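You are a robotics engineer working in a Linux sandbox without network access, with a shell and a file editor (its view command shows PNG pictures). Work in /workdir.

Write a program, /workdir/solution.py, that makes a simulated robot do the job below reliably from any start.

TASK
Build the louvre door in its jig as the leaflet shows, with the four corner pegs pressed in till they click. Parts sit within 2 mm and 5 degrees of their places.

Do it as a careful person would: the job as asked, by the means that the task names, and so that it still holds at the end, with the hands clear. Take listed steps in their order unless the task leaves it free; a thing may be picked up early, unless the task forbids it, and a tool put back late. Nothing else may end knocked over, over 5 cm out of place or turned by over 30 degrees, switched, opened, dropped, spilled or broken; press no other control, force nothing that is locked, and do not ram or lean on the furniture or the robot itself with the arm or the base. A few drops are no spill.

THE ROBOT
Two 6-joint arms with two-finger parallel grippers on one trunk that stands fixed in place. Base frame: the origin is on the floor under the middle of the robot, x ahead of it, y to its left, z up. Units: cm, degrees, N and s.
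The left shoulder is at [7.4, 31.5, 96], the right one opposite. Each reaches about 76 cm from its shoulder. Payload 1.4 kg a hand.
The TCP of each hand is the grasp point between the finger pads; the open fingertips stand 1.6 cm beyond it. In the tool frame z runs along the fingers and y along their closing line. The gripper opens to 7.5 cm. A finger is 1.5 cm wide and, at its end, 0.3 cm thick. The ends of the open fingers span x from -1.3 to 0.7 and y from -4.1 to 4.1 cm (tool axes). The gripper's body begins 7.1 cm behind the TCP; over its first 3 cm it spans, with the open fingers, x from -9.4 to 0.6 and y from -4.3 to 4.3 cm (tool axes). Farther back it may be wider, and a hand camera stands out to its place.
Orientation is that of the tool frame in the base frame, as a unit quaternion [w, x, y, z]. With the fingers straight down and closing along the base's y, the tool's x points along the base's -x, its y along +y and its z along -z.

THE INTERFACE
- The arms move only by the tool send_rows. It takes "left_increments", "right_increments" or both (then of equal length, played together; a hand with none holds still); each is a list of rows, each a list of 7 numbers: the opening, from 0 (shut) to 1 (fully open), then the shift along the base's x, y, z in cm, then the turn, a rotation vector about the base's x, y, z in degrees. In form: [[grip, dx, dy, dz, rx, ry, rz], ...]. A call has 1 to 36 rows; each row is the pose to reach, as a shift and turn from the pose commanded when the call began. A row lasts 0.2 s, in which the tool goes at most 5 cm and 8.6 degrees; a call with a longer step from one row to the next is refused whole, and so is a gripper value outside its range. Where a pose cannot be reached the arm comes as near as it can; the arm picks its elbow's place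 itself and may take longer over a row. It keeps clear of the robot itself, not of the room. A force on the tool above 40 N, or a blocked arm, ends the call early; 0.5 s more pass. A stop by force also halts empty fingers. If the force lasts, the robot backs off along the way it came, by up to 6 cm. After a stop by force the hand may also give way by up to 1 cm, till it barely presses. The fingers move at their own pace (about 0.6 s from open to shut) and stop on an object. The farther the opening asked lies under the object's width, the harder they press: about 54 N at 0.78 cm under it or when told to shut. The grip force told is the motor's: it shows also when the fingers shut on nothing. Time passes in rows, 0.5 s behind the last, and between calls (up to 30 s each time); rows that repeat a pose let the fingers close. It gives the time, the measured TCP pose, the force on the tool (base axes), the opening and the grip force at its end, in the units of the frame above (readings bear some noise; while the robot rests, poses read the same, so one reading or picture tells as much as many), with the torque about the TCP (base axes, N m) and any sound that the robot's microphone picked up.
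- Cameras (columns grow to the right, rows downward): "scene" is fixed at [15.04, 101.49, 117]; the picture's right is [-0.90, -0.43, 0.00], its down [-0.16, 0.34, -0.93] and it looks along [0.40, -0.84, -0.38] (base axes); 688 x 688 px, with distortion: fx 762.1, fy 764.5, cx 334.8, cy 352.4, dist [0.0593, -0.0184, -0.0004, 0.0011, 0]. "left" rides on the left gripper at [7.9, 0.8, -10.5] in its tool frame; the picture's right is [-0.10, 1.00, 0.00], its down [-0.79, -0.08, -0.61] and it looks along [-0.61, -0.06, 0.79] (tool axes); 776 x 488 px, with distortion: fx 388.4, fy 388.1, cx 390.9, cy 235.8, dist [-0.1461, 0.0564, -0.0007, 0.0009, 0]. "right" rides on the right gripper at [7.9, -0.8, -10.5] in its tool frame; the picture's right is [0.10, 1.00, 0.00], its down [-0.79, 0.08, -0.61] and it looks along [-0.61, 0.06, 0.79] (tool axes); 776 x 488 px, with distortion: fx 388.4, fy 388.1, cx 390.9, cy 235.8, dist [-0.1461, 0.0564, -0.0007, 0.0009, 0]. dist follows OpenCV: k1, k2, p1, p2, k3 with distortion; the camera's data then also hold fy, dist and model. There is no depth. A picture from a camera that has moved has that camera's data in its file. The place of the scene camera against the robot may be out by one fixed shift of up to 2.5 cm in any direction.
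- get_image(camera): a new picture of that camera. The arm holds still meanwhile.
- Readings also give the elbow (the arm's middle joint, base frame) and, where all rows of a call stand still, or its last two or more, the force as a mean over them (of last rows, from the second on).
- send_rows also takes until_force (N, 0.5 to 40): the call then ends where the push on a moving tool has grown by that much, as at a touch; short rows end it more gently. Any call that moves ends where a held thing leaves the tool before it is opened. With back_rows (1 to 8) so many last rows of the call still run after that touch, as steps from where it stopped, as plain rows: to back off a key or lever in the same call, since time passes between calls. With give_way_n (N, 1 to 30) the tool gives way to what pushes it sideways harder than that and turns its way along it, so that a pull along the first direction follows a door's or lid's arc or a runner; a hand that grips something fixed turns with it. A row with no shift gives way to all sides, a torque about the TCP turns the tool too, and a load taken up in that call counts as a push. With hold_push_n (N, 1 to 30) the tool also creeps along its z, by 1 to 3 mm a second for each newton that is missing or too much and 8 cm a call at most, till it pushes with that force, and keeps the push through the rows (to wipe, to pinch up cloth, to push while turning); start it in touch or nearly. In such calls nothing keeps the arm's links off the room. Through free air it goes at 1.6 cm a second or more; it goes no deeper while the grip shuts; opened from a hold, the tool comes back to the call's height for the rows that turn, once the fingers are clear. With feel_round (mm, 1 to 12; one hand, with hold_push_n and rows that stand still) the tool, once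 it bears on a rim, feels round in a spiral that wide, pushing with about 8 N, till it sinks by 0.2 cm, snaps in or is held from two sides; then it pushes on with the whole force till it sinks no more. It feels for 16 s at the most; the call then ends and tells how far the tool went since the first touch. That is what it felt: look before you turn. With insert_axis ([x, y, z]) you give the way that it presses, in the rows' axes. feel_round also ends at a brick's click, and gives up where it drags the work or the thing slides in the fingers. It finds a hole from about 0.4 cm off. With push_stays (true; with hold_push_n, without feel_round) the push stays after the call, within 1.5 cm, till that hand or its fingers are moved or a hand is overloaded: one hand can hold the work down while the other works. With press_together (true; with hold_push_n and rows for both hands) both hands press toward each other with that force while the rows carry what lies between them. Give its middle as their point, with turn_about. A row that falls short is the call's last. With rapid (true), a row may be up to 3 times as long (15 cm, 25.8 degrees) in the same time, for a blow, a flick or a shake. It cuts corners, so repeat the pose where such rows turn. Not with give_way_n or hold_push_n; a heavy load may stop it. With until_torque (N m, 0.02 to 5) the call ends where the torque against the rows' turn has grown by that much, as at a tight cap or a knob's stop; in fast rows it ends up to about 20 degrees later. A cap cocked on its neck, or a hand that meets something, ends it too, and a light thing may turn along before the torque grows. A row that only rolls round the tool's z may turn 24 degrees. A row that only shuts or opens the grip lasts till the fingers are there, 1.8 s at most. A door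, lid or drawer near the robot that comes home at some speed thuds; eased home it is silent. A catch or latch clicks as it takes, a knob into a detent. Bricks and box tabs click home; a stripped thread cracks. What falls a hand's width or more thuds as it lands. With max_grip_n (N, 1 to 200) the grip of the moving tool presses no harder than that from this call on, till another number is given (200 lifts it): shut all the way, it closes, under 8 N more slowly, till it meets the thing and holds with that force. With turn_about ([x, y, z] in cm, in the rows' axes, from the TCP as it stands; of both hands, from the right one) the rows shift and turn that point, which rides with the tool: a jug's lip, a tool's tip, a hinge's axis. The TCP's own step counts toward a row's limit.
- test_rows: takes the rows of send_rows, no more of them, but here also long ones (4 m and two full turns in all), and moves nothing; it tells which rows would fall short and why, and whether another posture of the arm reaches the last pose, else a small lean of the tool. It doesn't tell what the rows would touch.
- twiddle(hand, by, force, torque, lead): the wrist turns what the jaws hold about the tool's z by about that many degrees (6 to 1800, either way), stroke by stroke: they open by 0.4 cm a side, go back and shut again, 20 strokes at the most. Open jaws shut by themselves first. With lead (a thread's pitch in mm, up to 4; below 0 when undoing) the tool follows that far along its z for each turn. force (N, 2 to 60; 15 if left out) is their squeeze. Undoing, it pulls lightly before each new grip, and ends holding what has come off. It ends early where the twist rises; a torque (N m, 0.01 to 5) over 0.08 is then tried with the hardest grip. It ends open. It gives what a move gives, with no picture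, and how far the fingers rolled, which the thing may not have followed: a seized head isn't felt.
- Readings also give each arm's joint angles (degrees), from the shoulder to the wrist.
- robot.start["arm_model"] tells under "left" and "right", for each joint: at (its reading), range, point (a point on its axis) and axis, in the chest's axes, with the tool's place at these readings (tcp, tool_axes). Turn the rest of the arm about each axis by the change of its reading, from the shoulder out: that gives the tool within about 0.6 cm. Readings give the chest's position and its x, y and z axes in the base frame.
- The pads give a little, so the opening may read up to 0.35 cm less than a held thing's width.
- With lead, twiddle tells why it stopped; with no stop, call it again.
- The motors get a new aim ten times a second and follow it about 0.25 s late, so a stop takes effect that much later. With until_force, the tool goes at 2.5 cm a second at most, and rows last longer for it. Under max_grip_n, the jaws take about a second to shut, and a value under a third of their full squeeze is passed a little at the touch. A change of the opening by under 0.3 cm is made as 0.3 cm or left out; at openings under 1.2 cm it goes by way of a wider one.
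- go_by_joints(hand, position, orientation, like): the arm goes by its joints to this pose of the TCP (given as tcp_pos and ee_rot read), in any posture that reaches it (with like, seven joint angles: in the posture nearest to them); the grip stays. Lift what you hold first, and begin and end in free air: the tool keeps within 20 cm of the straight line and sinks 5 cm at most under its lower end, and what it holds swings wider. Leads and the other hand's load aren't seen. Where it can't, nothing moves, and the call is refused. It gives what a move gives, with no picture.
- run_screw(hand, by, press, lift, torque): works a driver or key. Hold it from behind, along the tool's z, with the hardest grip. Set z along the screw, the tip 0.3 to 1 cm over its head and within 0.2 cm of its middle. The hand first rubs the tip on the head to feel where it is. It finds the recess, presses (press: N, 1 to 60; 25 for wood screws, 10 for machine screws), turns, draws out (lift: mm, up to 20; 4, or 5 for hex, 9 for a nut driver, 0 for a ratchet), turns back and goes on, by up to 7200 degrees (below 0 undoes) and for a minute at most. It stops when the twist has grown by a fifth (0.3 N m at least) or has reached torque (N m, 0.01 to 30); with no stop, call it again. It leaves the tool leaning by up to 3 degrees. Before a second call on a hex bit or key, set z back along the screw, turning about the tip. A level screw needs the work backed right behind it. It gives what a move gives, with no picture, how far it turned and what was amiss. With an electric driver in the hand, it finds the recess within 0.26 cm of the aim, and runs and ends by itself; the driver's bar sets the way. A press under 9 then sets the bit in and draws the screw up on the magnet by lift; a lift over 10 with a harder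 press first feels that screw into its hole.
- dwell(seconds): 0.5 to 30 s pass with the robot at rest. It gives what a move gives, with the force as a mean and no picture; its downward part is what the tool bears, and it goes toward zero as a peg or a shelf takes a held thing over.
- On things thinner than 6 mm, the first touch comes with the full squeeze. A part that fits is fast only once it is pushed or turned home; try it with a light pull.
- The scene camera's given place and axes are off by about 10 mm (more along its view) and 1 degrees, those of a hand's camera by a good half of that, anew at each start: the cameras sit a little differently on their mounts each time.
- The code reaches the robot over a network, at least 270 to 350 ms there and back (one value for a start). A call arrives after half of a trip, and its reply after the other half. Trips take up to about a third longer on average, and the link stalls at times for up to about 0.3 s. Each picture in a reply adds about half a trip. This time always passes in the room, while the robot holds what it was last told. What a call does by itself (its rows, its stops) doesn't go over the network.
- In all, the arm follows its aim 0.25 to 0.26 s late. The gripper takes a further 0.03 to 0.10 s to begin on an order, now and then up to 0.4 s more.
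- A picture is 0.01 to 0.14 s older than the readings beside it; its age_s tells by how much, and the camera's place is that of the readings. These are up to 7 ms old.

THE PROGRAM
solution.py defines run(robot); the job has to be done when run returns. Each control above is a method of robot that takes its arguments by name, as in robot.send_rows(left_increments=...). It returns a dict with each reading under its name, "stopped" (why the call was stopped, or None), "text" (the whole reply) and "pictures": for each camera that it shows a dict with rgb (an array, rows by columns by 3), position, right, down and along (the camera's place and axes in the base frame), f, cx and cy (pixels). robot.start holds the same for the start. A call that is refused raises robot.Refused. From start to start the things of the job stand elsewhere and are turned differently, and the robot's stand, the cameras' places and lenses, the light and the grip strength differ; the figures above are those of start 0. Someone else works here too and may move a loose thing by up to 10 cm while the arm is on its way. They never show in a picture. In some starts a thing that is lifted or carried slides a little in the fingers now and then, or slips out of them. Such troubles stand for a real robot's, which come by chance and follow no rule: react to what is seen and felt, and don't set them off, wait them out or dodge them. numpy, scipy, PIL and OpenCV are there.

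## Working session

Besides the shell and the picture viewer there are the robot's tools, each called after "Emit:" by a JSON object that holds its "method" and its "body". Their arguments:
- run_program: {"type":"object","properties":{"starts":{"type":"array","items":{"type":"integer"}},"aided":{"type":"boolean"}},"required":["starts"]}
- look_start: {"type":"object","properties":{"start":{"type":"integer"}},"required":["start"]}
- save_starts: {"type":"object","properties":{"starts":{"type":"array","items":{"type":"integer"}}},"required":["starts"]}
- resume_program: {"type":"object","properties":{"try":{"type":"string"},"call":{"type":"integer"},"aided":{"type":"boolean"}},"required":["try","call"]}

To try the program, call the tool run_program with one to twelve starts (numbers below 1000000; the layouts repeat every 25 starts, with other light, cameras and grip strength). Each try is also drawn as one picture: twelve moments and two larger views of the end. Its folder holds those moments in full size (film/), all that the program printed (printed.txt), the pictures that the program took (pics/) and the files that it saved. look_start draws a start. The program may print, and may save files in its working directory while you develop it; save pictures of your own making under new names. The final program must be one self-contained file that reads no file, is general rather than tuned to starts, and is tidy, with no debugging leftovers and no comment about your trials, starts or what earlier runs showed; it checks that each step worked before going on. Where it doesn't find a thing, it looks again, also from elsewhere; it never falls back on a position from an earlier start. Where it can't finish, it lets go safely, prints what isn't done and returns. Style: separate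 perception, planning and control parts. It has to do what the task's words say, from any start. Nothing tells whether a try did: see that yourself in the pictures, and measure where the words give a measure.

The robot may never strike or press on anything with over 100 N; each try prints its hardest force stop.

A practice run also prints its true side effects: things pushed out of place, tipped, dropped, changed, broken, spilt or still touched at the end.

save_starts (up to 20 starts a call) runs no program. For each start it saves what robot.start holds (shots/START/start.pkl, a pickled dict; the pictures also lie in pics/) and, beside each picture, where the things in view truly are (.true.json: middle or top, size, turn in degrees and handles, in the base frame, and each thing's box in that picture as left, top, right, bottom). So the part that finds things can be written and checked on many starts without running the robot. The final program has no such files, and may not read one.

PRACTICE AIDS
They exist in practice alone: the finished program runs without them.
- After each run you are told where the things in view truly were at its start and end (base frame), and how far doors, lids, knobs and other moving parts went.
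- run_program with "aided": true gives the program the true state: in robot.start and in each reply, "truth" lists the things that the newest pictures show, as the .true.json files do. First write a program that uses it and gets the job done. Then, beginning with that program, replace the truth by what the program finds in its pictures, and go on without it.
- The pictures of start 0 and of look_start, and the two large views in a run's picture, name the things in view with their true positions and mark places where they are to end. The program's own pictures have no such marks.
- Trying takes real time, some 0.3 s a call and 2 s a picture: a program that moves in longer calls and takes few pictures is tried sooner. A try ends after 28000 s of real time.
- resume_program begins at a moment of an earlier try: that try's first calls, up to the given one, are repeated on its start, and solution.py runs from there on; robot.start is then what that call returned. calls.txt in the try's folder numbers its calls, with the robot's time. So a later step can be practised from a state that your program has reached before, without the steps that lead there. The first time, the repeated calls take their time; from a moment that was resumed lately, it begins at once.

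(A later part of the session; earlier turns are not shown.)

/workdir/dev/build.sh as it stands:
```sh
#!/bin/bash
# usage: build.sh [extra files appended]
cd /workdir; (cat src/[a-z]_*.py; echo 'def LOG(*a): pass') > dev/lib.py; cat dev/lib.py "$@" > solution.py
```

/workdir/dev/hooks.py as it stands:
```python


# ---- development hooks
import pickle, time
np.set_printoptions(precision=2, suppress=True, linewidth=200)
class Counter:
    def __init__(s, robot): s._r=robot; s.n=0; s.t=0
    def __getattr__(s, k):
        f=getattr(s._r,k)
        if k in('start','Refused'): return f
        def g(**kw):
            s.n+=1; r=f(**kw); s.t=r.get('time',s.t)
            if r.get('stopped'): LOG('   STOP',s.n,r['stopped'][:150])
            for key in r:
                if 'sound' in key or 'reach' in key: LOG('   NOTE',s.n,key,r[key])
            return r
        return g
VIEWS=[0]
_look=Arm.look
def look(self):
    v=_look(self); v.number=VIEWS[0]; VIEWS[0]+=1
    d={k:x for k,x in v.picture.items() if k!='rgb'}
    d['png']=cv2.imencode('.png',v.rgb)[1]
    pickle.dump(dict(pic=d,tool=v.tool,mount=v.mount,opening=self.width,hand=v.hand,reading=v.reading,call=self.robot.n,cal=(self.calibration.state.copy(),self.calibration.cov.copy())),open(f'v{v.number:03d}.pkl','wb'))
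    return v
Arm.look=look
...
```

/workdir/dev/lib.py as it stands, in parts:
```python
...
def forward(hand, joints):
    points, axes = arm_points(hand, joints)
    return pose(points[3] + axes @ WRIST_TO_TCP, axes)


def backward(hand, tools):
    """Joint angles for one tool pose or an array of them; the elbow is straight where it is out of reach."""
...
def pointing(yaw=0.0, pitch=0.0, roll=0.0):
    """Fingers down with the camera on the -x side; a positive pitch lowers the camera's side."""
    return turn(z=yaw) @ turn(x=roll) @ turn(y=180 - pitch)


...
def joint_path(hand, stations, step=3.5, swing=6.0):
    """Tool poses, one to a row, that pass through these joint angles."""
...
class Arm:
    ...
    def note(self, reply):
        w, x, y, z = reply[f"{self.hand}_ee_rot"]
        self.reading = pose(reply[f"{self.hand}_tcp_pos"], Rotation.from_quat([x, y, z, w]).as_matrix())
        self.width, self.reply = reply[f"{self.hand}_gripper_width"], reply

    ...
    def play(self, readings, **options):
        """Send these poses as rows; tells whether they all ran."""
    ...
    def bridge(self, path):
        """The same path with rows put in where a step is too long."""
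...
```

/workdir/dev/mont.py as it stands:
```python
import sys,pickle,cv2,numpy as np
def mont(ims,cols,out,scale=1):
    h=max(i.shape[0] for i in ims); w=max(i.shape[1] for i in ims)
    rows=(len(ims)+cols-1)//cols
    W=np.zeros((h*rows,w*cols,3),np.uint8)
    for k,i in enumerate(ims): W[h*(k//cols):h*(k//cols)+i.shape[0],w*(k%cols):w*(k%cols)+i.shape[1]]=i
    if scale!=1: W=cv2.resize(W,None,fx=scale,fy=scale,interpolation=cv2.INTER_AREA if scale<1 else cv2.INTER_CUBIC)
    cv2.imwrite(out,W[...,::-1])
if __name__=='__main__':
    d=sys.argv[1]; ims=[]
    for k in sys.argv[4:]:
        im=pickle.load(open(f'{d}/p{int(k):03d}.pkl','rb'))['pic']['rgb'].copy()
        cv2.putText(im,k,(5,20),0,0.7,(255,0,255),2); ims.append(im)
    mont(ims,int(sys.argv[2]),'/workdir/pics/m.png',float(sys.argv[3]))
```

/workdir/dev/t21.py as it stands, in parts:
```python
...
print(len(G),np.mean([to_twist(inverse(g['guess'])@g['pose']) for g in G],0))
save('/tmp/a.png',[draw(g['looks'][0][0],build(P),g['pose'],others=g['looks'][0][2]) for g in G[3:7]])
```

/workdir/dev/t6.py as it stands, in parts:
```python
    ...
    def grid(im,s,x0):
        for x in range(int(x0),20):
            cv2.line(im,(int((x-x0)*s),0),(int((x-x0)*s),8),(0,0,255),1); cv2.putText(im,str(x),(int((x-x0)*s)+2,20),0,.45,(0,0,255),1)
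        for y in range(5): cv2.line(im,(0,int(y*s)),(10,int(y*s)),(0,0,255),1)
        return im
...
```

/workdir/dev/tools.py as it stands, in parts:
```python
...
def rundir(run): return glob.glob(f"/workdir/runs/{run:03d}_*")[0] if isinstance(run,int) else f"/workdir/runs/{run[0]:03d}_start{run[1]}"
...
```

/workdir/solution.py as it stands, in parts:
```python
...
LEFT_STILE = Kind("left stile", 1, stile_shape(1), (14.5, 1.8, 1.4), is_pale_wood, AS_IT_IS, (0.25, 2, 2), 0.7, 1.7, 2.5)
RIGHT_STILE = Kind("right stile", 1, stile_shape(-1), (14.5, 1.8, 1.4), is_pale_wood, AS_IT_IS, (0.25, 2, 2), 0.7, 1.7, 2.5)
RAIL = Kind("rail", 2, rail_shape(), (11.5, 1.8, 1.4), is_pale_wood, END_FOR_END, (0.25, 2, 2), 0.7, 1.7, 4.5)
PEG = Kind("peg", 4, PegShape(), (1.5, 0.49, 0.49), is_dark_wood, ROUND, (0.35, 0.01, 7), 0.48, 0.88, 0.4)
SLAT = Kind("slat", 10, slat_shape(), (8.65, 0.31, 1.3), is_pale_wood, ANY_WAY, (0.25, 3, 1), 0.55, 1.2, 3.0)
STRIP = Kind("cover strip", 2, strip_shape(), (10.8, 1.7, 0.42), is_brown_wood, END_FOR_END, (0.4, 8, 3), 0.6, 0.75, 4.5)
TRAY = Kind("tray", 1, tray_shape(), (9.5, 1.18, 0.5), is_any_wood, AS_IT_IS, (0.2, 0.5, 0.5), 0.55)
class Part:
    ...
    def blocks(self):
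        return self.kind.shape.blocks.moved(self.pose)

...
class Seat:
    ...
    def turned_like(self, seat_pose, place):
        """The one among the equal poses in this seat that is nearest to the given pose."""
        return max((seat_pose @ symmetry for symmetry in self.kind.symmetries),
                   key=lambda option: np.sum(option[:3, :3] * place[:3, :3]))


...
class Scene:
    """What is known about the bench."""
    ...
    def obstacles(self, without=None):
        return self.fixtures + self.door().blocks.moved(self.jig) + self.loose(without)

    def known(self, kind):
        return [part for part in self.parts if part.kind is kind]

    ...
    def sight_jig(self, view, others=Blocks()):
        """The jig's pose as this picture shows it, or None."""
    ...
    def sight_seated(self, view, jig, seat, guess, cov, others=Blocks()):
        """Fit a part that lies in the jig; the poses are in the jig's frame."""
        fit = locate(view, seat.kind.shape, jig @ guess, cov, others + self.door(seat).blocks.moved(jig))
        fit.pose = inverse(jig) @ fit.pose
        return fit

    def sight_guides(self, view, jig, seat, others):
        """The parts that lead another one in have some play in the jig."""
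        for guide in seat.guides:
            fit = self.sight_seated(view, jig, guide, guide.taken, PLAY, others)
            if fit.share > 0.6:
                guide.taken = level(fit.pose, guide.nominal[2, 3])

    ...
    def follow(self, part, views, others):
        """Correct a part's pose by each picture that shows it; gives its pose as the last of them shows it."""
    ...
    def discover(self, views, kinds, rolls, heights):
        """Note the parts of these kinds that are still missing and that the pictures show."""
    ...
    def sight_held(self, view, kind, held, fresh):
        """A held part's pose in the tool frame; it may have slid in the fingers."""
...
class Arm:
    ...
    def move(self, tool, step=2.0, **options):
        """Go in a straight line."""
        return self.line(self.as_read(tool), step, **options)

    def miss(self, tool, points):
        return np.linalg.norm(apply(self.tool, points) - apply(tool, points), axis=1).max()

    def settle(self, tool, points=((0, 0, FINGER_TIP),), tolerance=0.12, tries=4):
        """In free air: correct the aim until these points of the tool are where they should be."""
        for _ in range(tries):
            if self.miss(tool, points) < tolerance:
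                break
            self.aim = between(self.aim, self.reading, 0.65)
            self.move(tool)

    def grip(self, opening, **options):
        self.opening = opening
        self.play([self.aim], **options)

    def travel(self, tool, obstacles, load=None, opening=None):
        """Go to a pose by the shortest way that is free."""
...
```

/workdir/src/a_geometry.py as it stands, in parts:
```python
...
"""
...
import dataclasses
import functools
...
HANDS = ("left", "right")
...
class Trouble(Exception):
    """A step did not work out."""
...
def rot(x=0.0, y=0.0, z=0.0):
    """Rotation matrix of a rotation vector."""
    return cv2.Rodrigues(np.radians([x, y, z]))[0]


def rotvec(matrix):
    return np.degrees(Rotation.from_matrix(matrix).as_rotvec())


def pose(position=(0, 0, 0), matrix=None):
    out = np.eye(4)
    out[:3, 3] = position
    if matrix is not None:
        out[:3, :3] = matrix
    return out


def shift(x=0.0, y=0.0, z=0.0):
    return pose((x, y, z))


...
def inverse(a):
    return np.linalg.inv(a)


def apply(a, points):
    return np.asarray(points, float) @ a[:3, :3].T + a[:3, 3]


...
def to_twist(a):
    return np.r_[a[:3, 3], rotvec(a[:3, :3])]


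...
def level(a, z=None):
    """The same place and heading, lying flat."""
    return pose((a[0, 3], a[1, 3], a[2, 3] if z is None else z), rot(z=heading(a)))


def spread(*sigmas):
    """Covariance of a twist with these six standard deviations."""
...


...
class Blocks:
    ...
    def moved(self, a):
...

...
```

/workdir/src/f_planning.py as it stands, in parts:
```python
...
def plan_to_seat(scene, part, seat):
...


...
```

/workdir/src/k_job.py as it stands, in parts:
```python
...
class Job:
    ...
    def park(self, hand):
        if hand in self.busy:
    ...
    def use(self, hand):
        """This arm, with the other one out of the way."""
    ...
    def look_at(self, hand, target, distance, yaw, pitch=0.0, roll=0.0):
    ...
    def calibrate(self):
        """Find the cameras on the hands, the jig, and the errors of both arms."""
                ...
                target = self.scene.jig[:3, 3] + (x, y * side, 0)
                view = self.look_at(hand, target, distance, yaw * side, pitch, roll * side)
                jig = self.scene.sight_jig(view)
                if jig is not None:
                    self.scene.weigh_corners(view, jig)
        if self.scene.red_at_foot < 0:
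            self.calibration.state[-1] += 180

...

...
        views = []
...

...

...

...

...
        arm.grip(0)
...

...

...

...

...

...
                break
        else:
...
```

```bash
cd /workdir; python3 - <<'EOF'
p='src/k_job.py'; s=open(p).read()
s+='''
    # ---- finding the parts

    def survey(self, hand, stations):
        """Pictures from stations given as place from the jig, distance, yaw and pitch."""
        views = []
        for x, y, *how in stations:
            with contextlib.suppress(Trouble):
                views.append(self.look_at(hand, (max(self.scene.jig[0, 3] + x, 26), self.scene.jig[1, 3] + y, 76), *how))
        return views

    def survey_right(self):
        views = self.survey("right", ((-15, -22, 34, 0), (0, -22, 34, 0), (14, -22, 34, 0, 10), (14, -45, 34, 0, 10),
                                      (0, -45, 34, 0), (-15, -45, 34, 0), (0, -36, 32, 80), (0, -22, 28, 80, 10)))
        self.scene.discover(views, [RAIL, LEFT_STILE, RIGHT_STILE], (0,), (77.7, 76.8))
        self.scene.discover(views, [TRAY], (0,), (75.9,))
        self.scene.discover(views, [PEG], (0,), (75.4,))

    def survey_left(self):
        views = self.survey("left", ((-10, 32, 34, 0), (6, 32, 34, 0), (0, 44, 32, -80), (0, 25, 30, -80)))
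        self.scene.discover(views, [STRIP], (0, 180, 40, -40), (76.9, 76, 75))
        self.scene.discover(views, [SLAT], (0,), (77.7,))

    # ---- moving one part

    def pick(self, plan):
        """Take the part and lift it; from then on plan.held is its pose in the tool frame."""
        scene, part, arm = self.scene, plan.part, self.use(plan.hand)
        arm.travel(shift(z=4.5) @ part.pose @ inverse(plan.held), scene.obstacles(), opening=plan.opening)
        view = arm.look()
        fit = scene.follow(part, [view], scene.obstacles(part))
        if fit is None or fit.share < part.kind.least_share:
            scene.parts.remove(part)
            raise Trouble(f"the {part.kind.name} is not where it was")
        LOG(f"    part v{view.number} n={fit.count} s={fit.share:.2f}", to_twist(inverse(part.pose) @ fit.pose))  # dev
        tool = fit.pose @ inverse(plan.held)
        arm.move(shift(z=part.kind.grip_depth + 0.5) @ tool)
        arm.settle(shift(z=part.kind.grip_depth + 0.5) @ tool, tolerance=0.18)
        arm.move(tool, step=0.8)
        arm.settle(tool, tolerance=0.2, tries=2)
        LOG("    at grip", to_twist(inverse(tool) @ arm.tool))  # dev
        plan.held = inverse(arm.tool) @ fit.pose
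        arm.grip(0)
        LOG(f"    width {arm.width:.2f}")  # dev
        scene.parts.remove(part)
        if abs(arm.width - plan.width + 0.12) > 0.3:
            arm.grip(plan.opening)
            arm.move(shift(z=4.5) @ tool)
            raise Trouble(f"the grip missed the {part.kind.name}")
        plan.held = centred(plan.held)
        arm.move(shift(z=4.5) @ tool, step=1.2)
        self.check_held(arm, plan, arm.look(), fresh=True)

    def check_held(self, arm, plan, view, fresh=False):
        held = self.scene.sight_held(view, plan.part.kind, plan.held, fresh) if arm.width > plan.width - 0.4 else None
        if held is None:
            raise Trouble(f"the {plan.part.kind.name} is not in the hand")
        plan.held = held

    def sight_seat(self, arm, plan, seat):
        """Look at the held part and at the door; gives the tool pose at which the part is in its seat."""
        view = arm.look()
        self.check_held(arm, plan, view)
        load = plan.part.kind.shape.blocks.moved(view.tool @ plan.held)
        jig = self.scene.sight_jig(view, load)
        if jig is None:
            raise Trouble("the jig is not where it was")
        self.scene.sight_guides(view, jig, seat, load)
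        return jig, jig @ seat.turned_like(seat.pose, plan.target) @ inverse(plan.held)

    def insert(self, plan, seat):
        scene, arm, kind = self.scene, self.arms[plan.hand], plan.part.kind
        way, load = scene.jig[:3, :3] @ seat.way, apply(plan.held, kind.corners)
        goal = scene.jig @ plan.target @ inverse(plan.held)
        arm.travel(shift(*-way * (seat.entry + 1.5)) @ goal, scene.obstacles(), load=apply(plan.held, kind.shape.points[::3]))

        def off(jig, goal):  # dev
            t = goal @ plan.held  # dev
            return np.r_[jig[:3, :3].T @ ((arm.tool @ plan.held)[:3, 3] - t[:3, 3]), jig[:3, :3].T @ rotvec((arm.tool @ plan.held)[:3, :3] @ t[:3, :3].T)]  # dev

        jig, goal = self.sight_seat(arm, plan, seat)
        for attempt in range(10):
            load = apply(plan.held, kind.corners)
            mouth = shift(*-way * (seat.entry + 0.35)) @ goal
            arm.move(mouth, step=0.8)
            arm.settle(mouth, load, tolerance=0.15, tries=5)
            LOG("   mouth  ", off(jig, goal))  # dev
            arm.move(shift(*way * 0.7) @ goal, step=0.4)
            LOG("   pushed ", off(jig, goal))  # dev
            jig, goal = self.sight_seat(arm, plan, seat)
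            LOG("   seen   ", off(jig, goal))  # dev
            if arm.miss(goal, load) < 0.25:
                break
        else:
            raise Trouble(f"the {seat.name} does not go in")
        arm.move(arm.tool)
        arm.grip(plan.width + 0.8)
        arm.move(shift(*-way * 4) @ goal, step=1.0)
        seat.taken = seat.turned_like(seat.pose, plan.target)
        view = arm.look()
        jig = scene.sight_jig(view)
        fit = scene.sight_seated(view, jig, seat, seat.taken, spread(0.15, 0.15, 0.2, 1.5, 0.7, 0.7))
        LOG(f"  RESULT {seat.name} tries {attempt + 1} s={fit.share:.2f}", to_twist(inverse(seat.turned_like(seat.nominal, fit.pose)) @ fit.pose))  # dev
        seat.taken = level(fit.pose, seat.nominal[2, 3]) if kind is not SLAT and kind is not PEG else fit.pose
'''
open(p,'w').write(s)
p='src/f_planning.py'; s=open(p).read()
s+='''

def centred(held):
    """A part's pose in the tool frame once the fingers have shut on it."""
    across = max(held[:3, :3].T, key=lambda axis: abs(axis[1]))
    square = pose(matrix=rot(*np.degrees(np.cross(across * np.sign(across[1]), (0, 1, 0))))) @ held
    return shift(y=-square[1, 3]) @ square
'''
open(p,'w').write(s)
p='src/a_geometry.py'; s=open(p).read()
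s=s.replace('import dataclasses','import contextlib\nimport dataclasses')
open(p,'w').write(s)
p='dev/hooks.py'; s=open(p).read()
s=s[:s.index('_learn=Scene.learn')]
s+='''LOGF=open('log.txt','w'); ROBOT=[None]
def LOG(*a): print(f'[{ROBOT[0].n}]',*a,file=LOGF,flush=True)
_ci=Counter.__init__
def ci(s,robot): _ci(s,robot); ROBOT[0]=s
Counter.__init__=ci
'''
s=s.replace("print('   STOP'","LOG('   STOP'").replace("print('   NOTE'","LOG('   NOTE'")
open(p,'w').write(s)
EOF
cat > dev/x3.py <<'EOF'
def run(robot):
    robot=Counter(robot); job=Job(robot); job.calibrate(); job.survey_right(); sc=job.scene
    for seat in sc.steps[0]+sc.steps[1]:
        plan=min(filter(None,(plan_to_seat(sc,p,seat) for p in sc.known(seat.kind))),key=lambda p:p.cost)
        LOG('==',seat.name,plan.hand,round(plan.cost,1),round(plan.opening,1))
        job.pick(plan); job.insert(plan,seat)
    for h in HANDS: job.park(h)
EOF
dev/build.sh dev/hooks.py dev/x3.py; python3 -c "import ast;ast.parse(open('solution.py').read())"; grep -n "def is_any_wood" solution.py
```

```text
757:def is_any_wood(rgb):
```

Emit:
{"method": "run_program", "body": {"starts": [20], "aided": true}}

```text
start 20: the program crashed; ended at 198 s after 105 calls; force stops 0; side effects: lv stile left is still touched; picture: runs/010_start20/film.png
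truly, at the start (base frame, cm): louvre jig middle [37.5, 9.0, 75.8], turned -90.0 degrees; left slotted stile middle [37.0, -11.1, 76.3], turned -88.0 degrees; lapped rail middle [37.4, -24.1, 76.3], turned 2.0 degrees; cover strip middle [38.7, 54.8, 76.0], turned -91.0 degrees; right slotted stile middle [37.2, -17.5, 76.3], turned -88.0 degrees; lapped rail middle [37.6, -30.5, 76.3], turned 2.0 degrees; cover strip middle [38.6, 49.0, 76.0], turned -91.0 degrees; louvre slat middle [24.3, 37.4, 76.4], turned -91.0 degrees; louvre slat middle [27.4, 37.3, 76.4], turned -91.0 degrees; louvre slat middle [30.5, 37.3, 76.4], turned -91.0 degrees; louvre slat middle [33.6, 37.2, 76.4], turned -91.0 degrees; louvre slat middle [36.7, 37.1, 76.4], turned -91.0 degrees; louvre slat middle [39.8, 37.0, 76.4], turned -91.0 degrees; louvre slat middle [42.9, 37.0, 76.4], turned -91.0 degrees; louvre slat middle [46.0, 36.9, 76.4], turned -91.0 degrees; louvre slat middle [49.1, 36.8, 76.4], turned -91.0 degrees
truly, at the end (base frame, cm): louvre jig middle [37.5, 9.0, 75.8], turned -90.0 degrees; left slotted stile middle [38.1, 18.6, 78.5], turned -90.0 degrees; lapped rail middle [37.4, -24.1, 76.3], turned 2.0 degrees; cover strip middle [38.7, 54.8, 76.0], turned -91.0 degrees; right slotted stile middle [37.2, -17.5, 76.3], turned -88.0 degrees; lapped rail middle [37.6, -30.5, 76.3], turned 2.0 degrees; cover strip middle [38.6, 49.0, 76.0], turned -91.0 degrees; louvre slat middle [24.3, 37.4, 76.4], turned -91.0 degrees; louvre slat middle [27.4, 37.3, 76.4], turned -91.0 degrees; louvre slat middle [30.5, 37.3, 76.4], turned -91.0 degrees; louvre slat middle [33.6, 37.2, 76.4], turned -91.0 degrees; louvre slat middle [36.7, 37.1, 76.4], turned -91.0 degrees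; louvre slat middle [39.8, 37.0, 76.4], turned -91.0 degrees; louvre slat middle [42.9, 37.0, 76.4], turned -91.0 degrees; louvre slat middle [46.0, 36.9, 76.4], turned -91.0 degrees; louvre slat middle [49.1, 36.8, 76.4], turned -91.0 degrees
Traceback (most recent call last):
  File "solution.py", line 1515, in run
    job.pick(plan); job.insert(plan,seat)
                    ~~~~~~~~~~^^^^^^^^^^^
  File "solution.py", line 1468, in insert
    raise Trouble(f"the {seat.name} does not go in")
<run_path>.Trouble: the left stile does not go in
```

```bash
cd /workdir; cat $(ls -d runs/* | tail -1)/log.txt | cut -c1-130
```

```text
[12]     door v4 n=179 s=0.80 [-0.83 -0.95  0.41  1.15 -0.06 -6.58]
[14]     door v5 n=193 s=0.84 [-0.42 -0.25 -0.28 -0.3   0.43  0.23]
[16]     door v6 n=169 s=0.79 [-0.   -0.05  0.03 -0.07 -0.74  0.13]
[18]     door v7 n=175 s=0.79 [ 0.12 -0.01  0.04  0.7  -0.13 -0.18]
[20]     door v8 n=160 s=0.89 [ 0.02 -0.07  0.09  0.34 -0.28 -0.16]
[23]     door v9 n=184 s=0.80 [-0.   -0.05  0.02 -0.18 -0.06 -0.  ]
[25]     door v10 n=198 s=0.80 [ 0.04  0.29  0.11 -0.39 -0.6   0.33]
[27]     door v11 n=194 s=0.83 [ 0.04  0.2  -0.01 -0.23 -0.2   0.03]
[29]     door v12 n=184 s=0.79 [ 0.17  0.05 -0.04 -0.35 -0.01  0.11]
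[31]     door v13 n=171 s=0.89 [ 0.19  0.07  0.02 -0.06 -0.11  0.16]
[48]   found left stile [ 36.77 -11.4   76.16] yaw 2 tilt 0 share 0.91
[48]   found right stile [ 37.   -17.86  76.19] yaw 2 tilt 0 share 0.92
[48]   found rail [ 37.15 -24.46  76.13] yaw 2 tilt 0 share 0.94
[48]   found rail [ 37.33 -30.89  76.15] yaw 2 tilt 1 share 0.95
[48]   found tray [ 37.5  -36.05  75.29] yaw 2 tilt 0 share 0.98
[48]   found peg [ 52.95 -30.36  75.35] yaw 16 tilt 3 share 0.79
[48]   found peg [ 37.72 -42.05  74.53] yaw 172 tilt 1 share 0.64
[48]   found peg [ 24.14 -33.94  75.07] yaw -1 tilt 1 share 0.59
[48]   found peg [ 21.26 -41.34  74.66] yaw 150 tilt 2 share 0.58
[48] == left stile left 0.6 5.0
[51]     part v22 n=90 s=0.96 [-0.01  0.02  0.23 -0.17 -0.3  -0.16]
[54]     at grip [-0.06 -0.02 -0.09  0.14 -0.02 -0.08]
[55]     width 3.57
[57]     held v23 n=64 s=0.93 [ 0.07  0.    0.17 -0.13 -0.22 -0.08] 
[59]     held v24 n=66 s=0.97 [-0.   -0.01  0.01 -0.01 -0.   -0.02] 
[59]     door v24 n=82 s=0.89 [ 0.15 -0.08  0.07 -0.03 -0.04  0.03]
[65]    mouth   [ 0.03  0.01  1.3  -0.03  0.05 -0.04]
[66]    pushed  [ 0.67 -0.18  0.47 -0.51 -1.43 -0.29]
[67]     held v25 n=64 s=0.94 [-0.   -0.    0.03 -0.01 -0.46 -0.02] 
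[67]     door v25 n=76 s=0.83 [-0.02 -0.04  0.    0.04 -0.14  0.  ]
[67]    seen    [ 0.76 -0.11  0.59 -0.51 -2.04 -0.2 ]
[68]    mouth   [ 0.    0.1   1.28  0.   -0.   -0.04]
[69]    pushed  [ 0.62 -0.1   0.56 -0.4  -1.49  0.06]
[70]     held v26 n=61 s=0.92 [ 0.    0.    0.02 -0.01 -0.46  0.01] 
[70]     door v26 n=75 s=0.80 [ 0.03 -0.01  0.    0.04 -0.13 -0.07]
[70]    seen    [ 0.59 -0.07  0.6  -0.37 -1.95  0.13]
[75]    mouth   [ 0.03 -0.03  1.42 -0.03  0.08 -0.32]
[76]    pushed  [ 0.77 -0.16  0.64 -0.67 -1.52 -0.01]
[77]     held v27 n=61 s=0.92 [ 0.   -0.    0.02 -0.01 -0.33  0.01] 
[77]     door v27 n=86 s=0.87 [ 0.05  0.05  0.01 -0.01 -0.1  -0.1 ]
[77]    seen    [ 0.68 -0.21  0.63 -0.56 -1.81 -0.16]
[78]    mouth   [-0.01  0.02  1.32  0.09  0.22 -0.26]
[79]    pushed  [ 0.64 -0.22  0.6  -0.42 -1.5  -0.16]
[80]     held v28 n=60 s=0.92 [ 0.    0.    0.01 -0.02 -0.26  0.02] 
[80]     door v28 n=84 s=0.86 [-0.01  0.06  0.02  0.   -0.12 -0.07]
[80]    seen    [ 0.67 -0.2   0.64 -0.42 -1.76 -0.11]
[86]    mouth   [-0.01 -0.11  1.49 -0.29 -0.08 -0.04]
[87]    pushed  [ 0.11 -0.11  0.51 -0.4  -0.31 -0.04]
[88]     held v29 n=56 s=0.93 [ 0.    0.    0.06 -0.02 -1.01  0.03] 
[88]     door v29 n=78 s=0.86 [-0.02 -0.01 -0.    0.04 -0.07 -0.01]
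[88]    seen    [ 0.08 -0.17  0.6  -0.34 -1.41 -0.  ]
[90]    mouth   [-0.02 -0.08  1.29  0.07  0.21 -0.04]
[91]    pushed  [ 0.48 -0.26  0.63 -0.55 -1.29 -0.06]
[92]     held v30 n=55 s=0.93 [ 0.01  0.    0.01 -0.01 -0.45  0.04] 
[92]     door v30 n=87 s=0.90 [ 0.1  -0.04 -0.01  0.05 -0.11 -0.08]
[92]    seen    [ 0.34 -0.29  0.65 -0.47 -1.73  0.06]
[93]    mouth   [-0.07 -0.11  1.31  0.14  0.06 -0.04]
[94]    pushed  [ 0.63 -0.33  0.64 -0.37 -1.32 -0.05]
[95]     held v31 n=54 s=0.95 [ 0.01  0.    0.01 -0.01 -0.39  0.05] 
[95]     door v31 n=83 s=0.83 [ 0.09 -0.04 -0.01  0.06 -0.09 -0.03]
[95]    seen    [ 0.61 -0.36  0.66 -0.31 -1.73  0.03]
[97]    mouth   [-0.01 -0.13  1.31  0.11  0.02 -0.02]
[98]    pushed  [ 0.63 -0.29  0.65 -0.4  -1.47  0.08]
[99]     held v32 n=53 s=0.93 [ 0.01  0.    0.01 -0.01 -0.31  0.03] 
[99]     door v32 n=82 s=0.85 [ 0.13 -0.03  0.01  0.05 -0.08 -0.04]
[99]    seen    [ 0.57 -0.3   0.65 -0.4  -1.75  0.14]
[100]    mouth   [-0.1   0.01  1.33  0.1  -0.28  0.13]
[101]    pushed  [ 0.02 -0.02  0.43  0.11 -0.28  0.02]
[102]     held v33 n=45 s=0.87 [ 0.01  0.    0.07 -0.02 -1.03 -0.01] 
[102]     door v33 n=77 s=0.88 [ 0.05  0.    0.02  0.05 -0.02  0.06]
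[102]    seen    [ 0.09 -0.    0.52  0.11 -1.32 -0.06]
[103]    mouth   [ 0.08 -0.03  1.39  0.05 -0.23  0.02]
[104]    pushed  [ 0.48 -0.04  0.52 -0.13 -1.02 -0.21]
[105]     held v34 n=50 s=0.96 [-0.01 -0.    0.03 -0.02 -0.67 -0.04] 
[105]     door v34 n=80 s=0.91 [ 0.01 -0.03  0.05  0.02 -0.    0.09]
[105]    seen    [ 0.46 -0.09  0.58 -0.18 -1.73 -0.32]
```

```bash
cd /workdir; cat > dev/x4.py <<'EOF'
def run(robot):
    robot=Counter(robot); job=Job(robot); rng=np.random.default_rng(1); D={}
    for h in HANDS: job.park(h)
    for h,P in (('left',shift(42,22,90)@pointing(0,5)),('right',shift(38,2,90)@pointing(90,20))):
        arm=job.use(h); arm.travel(P,job.scene.obstacles()); q0=backward(h,arm.aim); q=q0.copy(); rec=[]
        for k in range(110):
            if k<70: q=q+rng.normal(0,1,6)*rng.choice([.15,.4,1.,2.],6)*(rng.random(6)<.7)-.15*(q-q0)
            else: q=backward(h,shift(z=-.3 if (k//10)%2 else .3)@forward(h,q))
            n=1 if k%2 else 3
            path=joint_path(h,[backward(h,arm.aim),q]) if n==1 else [forward(h,x) for x in np.linspace(backward(h,arm.aim),q,4)[1:]]
            arm.play(arm.bridge(path)); r=arm.reply
            rec.append((q.copy(),np.array(r[h+'_joint angles']),backward(h,arm.reading),r['time'],r[h+'_contact_force']))
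            if k%25==24:
                r=robot.dwell(seconds=3); arm.note(r); rec.append((q.copy(),np.array(r[h+'_joint angles']),backward(h,arm.reading),r['time'],r[h+'_contact_force']))
        D[h]=rec
    pickle.dump(D,open('d.pkl','wb'))
EOF
dev/build.sh dev/hooks.py dev/x4.py
```

```text
(no output)
```

Emit:
{"method": "run_program", "body": {"starts": [20,6], "aided": true}}

```text
start 20: the program ran to its end; ended at 326 s after 233 calls; force stops 0; side effects: none; picture: runs/011_start20/film.png
truly, at the start (base frame, cm): louvre jig middle [37.5, 9.0, 75.8], turned -90.0 degrees; left slotted stile middle [37.0, -11.1, 76.3], turned -88.0 degrees; lapped rail middle [37.4, -24.1, 76.3], turned 2.0 degrees; cover strip middle [38.7, 54.8, 76.0], turned -91.0 degrees; right slotted stile middle [37.2, -17.5, 76.3], turned -88.0 degrees; lapped rail middle [37.6, -30.5, 76.3], turned 2.0 degrees; cover strip middle [38.6, 49.0, 76.0], turned -91.0 degrees; louvre slat middle [24.3, 37.4, 76.4], turned -91.0 degrees; louvre slat middle [27.4, 37.3, 76.4], turned -91.0 degrees; louvre slat middle [30.5, 37.3, 76.4], turned -91.0 degrees; louvre slat middle [33.6, 37.2, 76.4], turned -91.0 degrees; louvre slat middle [36.7, 37.1, 76.4], turned -91.0 degrees; louvre slat middle [39.8, 37.0, 76.4], turned -91.0 degrees; louvre slat middle [42.9, 37.0, 76.4], turned -91.0 degrees; louvre slat middle [46.0, 36.9, 76.4], turned -91.0 degrees; louvre slat middle [49.1, 36.8, 76.4], turned -91.0 degrees
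truly, at the end (base frame, cm): louvre jig middle [37.5, 9.0, 75.8], turned -90.0 degrees; left slotted stile middle [37.0, -11.1, 76.3], turned -88.0 degrees; lapped rail middle [37.4, -24.1, 76.3], turned 2.0 degrees; cover strip middle [38.7, 54.8, 76.0], turned -91.0 degrees; right slotted stile middle [37.2, -17.5, 76.3], turned -88.0 degrees; lapped rail middle [37.6, -30.5, 76.3], turned 2.0 degrees; cover strip middle [38.6, 49.0, 76.0], turned -91.0 degrees; louvre slat middle [24.3, 37.4, 76.4], turned -91.0 degrees; louvre slat middle [27.4, 37.3, 76.4], turned -91.0 degrees; louvre slat middle [30.5, 37.3, 76.4], turned -91.0 degrees; louvre slat middle [33.6, 37.2, 76.4], turned -91.0 degrees; louvre slat middle [36.7, 37.1, 76.4], turned -91.0 degrees; louvre slat middle [39.8, 37.0, 76.4], turned -91.0 degrees; louvre slat middle [42.9, 37.0, 76.4], turned -91.0 degrees; louvre slat middle [46.0, 36.9, 76.4], turned -91.0 degrees; louvre slat middle [49.1, 36.8, 76.4], turned -91.0 degrees

start 6: the program ran to its end; ended at 335 s after 233 calls; force stops 0; side effects: none; picture: runs/011_start6/film.png
truly, at the start (base frame, cm): louvre jig middle [37.5, 4.0, 75.8], turned -90.0 degrees; left slotted stile middle [37.5, -15.5, 76.3], turned -90.0 degrees; lapped rail middle [37.5, -28.5, 76.3], turned 0.0 degrees; cover strip middle [35.7, 47.9, 76.0], turned -84.0 degrees; right slotted stile middle [37.5, -21.9, 76.3], turned -90.0 degrees; lapped rail middle [37.5, -34.9, 76.3], turned 0.0 degrees; cover strip middle [36.4, 42.1, 76.0], turned -84.0 degrees; louvre slat middle [23.9, 28.8, 76.4], turned -84.0 degrees; louvre slat middle [26.9, 29.1, 76.4], turned -84.0 degrees; louvre slat middle [30.0, 29.4, 76.4],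 turned -84.0 degrees; louvre slat middle [33.1, 29.8, 76.4], turned -84.0 degrees; louvre slat middle [36.2, 30.1, 76.4], turned -84.0 degrees; louvre slat middle [39.3, 30.5, 76.4], turned -84.0 degrees; louvre slat middle [42.3, 30.8, 76.4], turned -84.0 degrees; louvre slat middle [45.4, 31.2, 76.4], turned -84.0 degrees; louvre slat middle [48.5, 31.5, 76.4], turned -84.0 degrees
truly, at the end (base frame, cm): louvre jig middle [37.5, 4.0, 75.8], turned -90.0 degrees; left slotted stile middle [37.5, -15.5, 76.3], turned -90.0 degrees; lapped rail middle [37.5, -28.5, 76.3], turned 0.0 degrees; cover strip middle [35.7, 47.9, 76.0], turned -84.0 degrees; right slotted stile middle [37.5, -21.9, 76.3], turned -90.0 degrees; lapped rail middle [37.5, -34.9, 76.3], turned 0.0 degrees; cover strip middle [36.4, 42.1, 76.0], turned -84.0 degrees; louvre slat middle [23.9, 28.8, 76.4], turned -84.0 degrees; louvre slat middle [26.9, 29.1, 76.4], turned -84.0 degrees; louvre slat middle [30.0, 29.4, 76.4], turned -84.0 degrees; louvre slat middle [33.1, 29.8, 76.4], turned -84.0 degrees; louvre slat middle [36.2, 30.1, 76.4], turned -84.0 degrees; louvre slat middle [39.3, 30.5, 76.4], turned -84.0 degrees; louvre slat middle [42.3, 30.8, 76.4], turned -84.0 degrees; louvre slat middle [45.4, 31.2, 76.4], turned -84.0 degrees; louvre slat middle [48.5, 31.5, 76.4], turned -84.0 degrees
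```

```bash
cd /workdir/dev; cat > t24.py <<'EOF'
from tools import *
import matplotlib; matplotlib.use('Agg'); import matplotlib.pyplot as plt
fig,ax=plt.subplots(6,4,figsize=(20,15))
for c,(s,h) in enumerate([(20,'left'),(20,'right'),(6,'left'),(6,'right')]):
    R=pickle.load(open(rundir((11,s))+'/d.pkl','rb'))[h]; q=np.array([r[0] for r in R]); m=np.array([r[2] for r in R])
    dq=np.diff(q,axis=0); dm=np.diff(m,axis=0); e=(m-q)[1:]
    for j in range(6):
        ax[j,c].scatter(dm[:69,j],e[:69,j],s=10); ax[j,c].scatter(dm[69:,j],e[69:,j],s=10,c='r'); ax[j,c].set_title(f'{s} {h} j{j+1}'); ax[j,c].grid()
plt.tight_layout(); plt.savefig('/tmp/a.png',dpi=75)
EOF
python3 t24.py 2>&1 | tail -3
```

```text
    import matplotlib; matplotlib.use('Agg'); import matplotlib.pyplot as plt
    ^^^^^^^^^^^^^^^^^
ModuleNotFoundError: No module named 'matplotlib'
```

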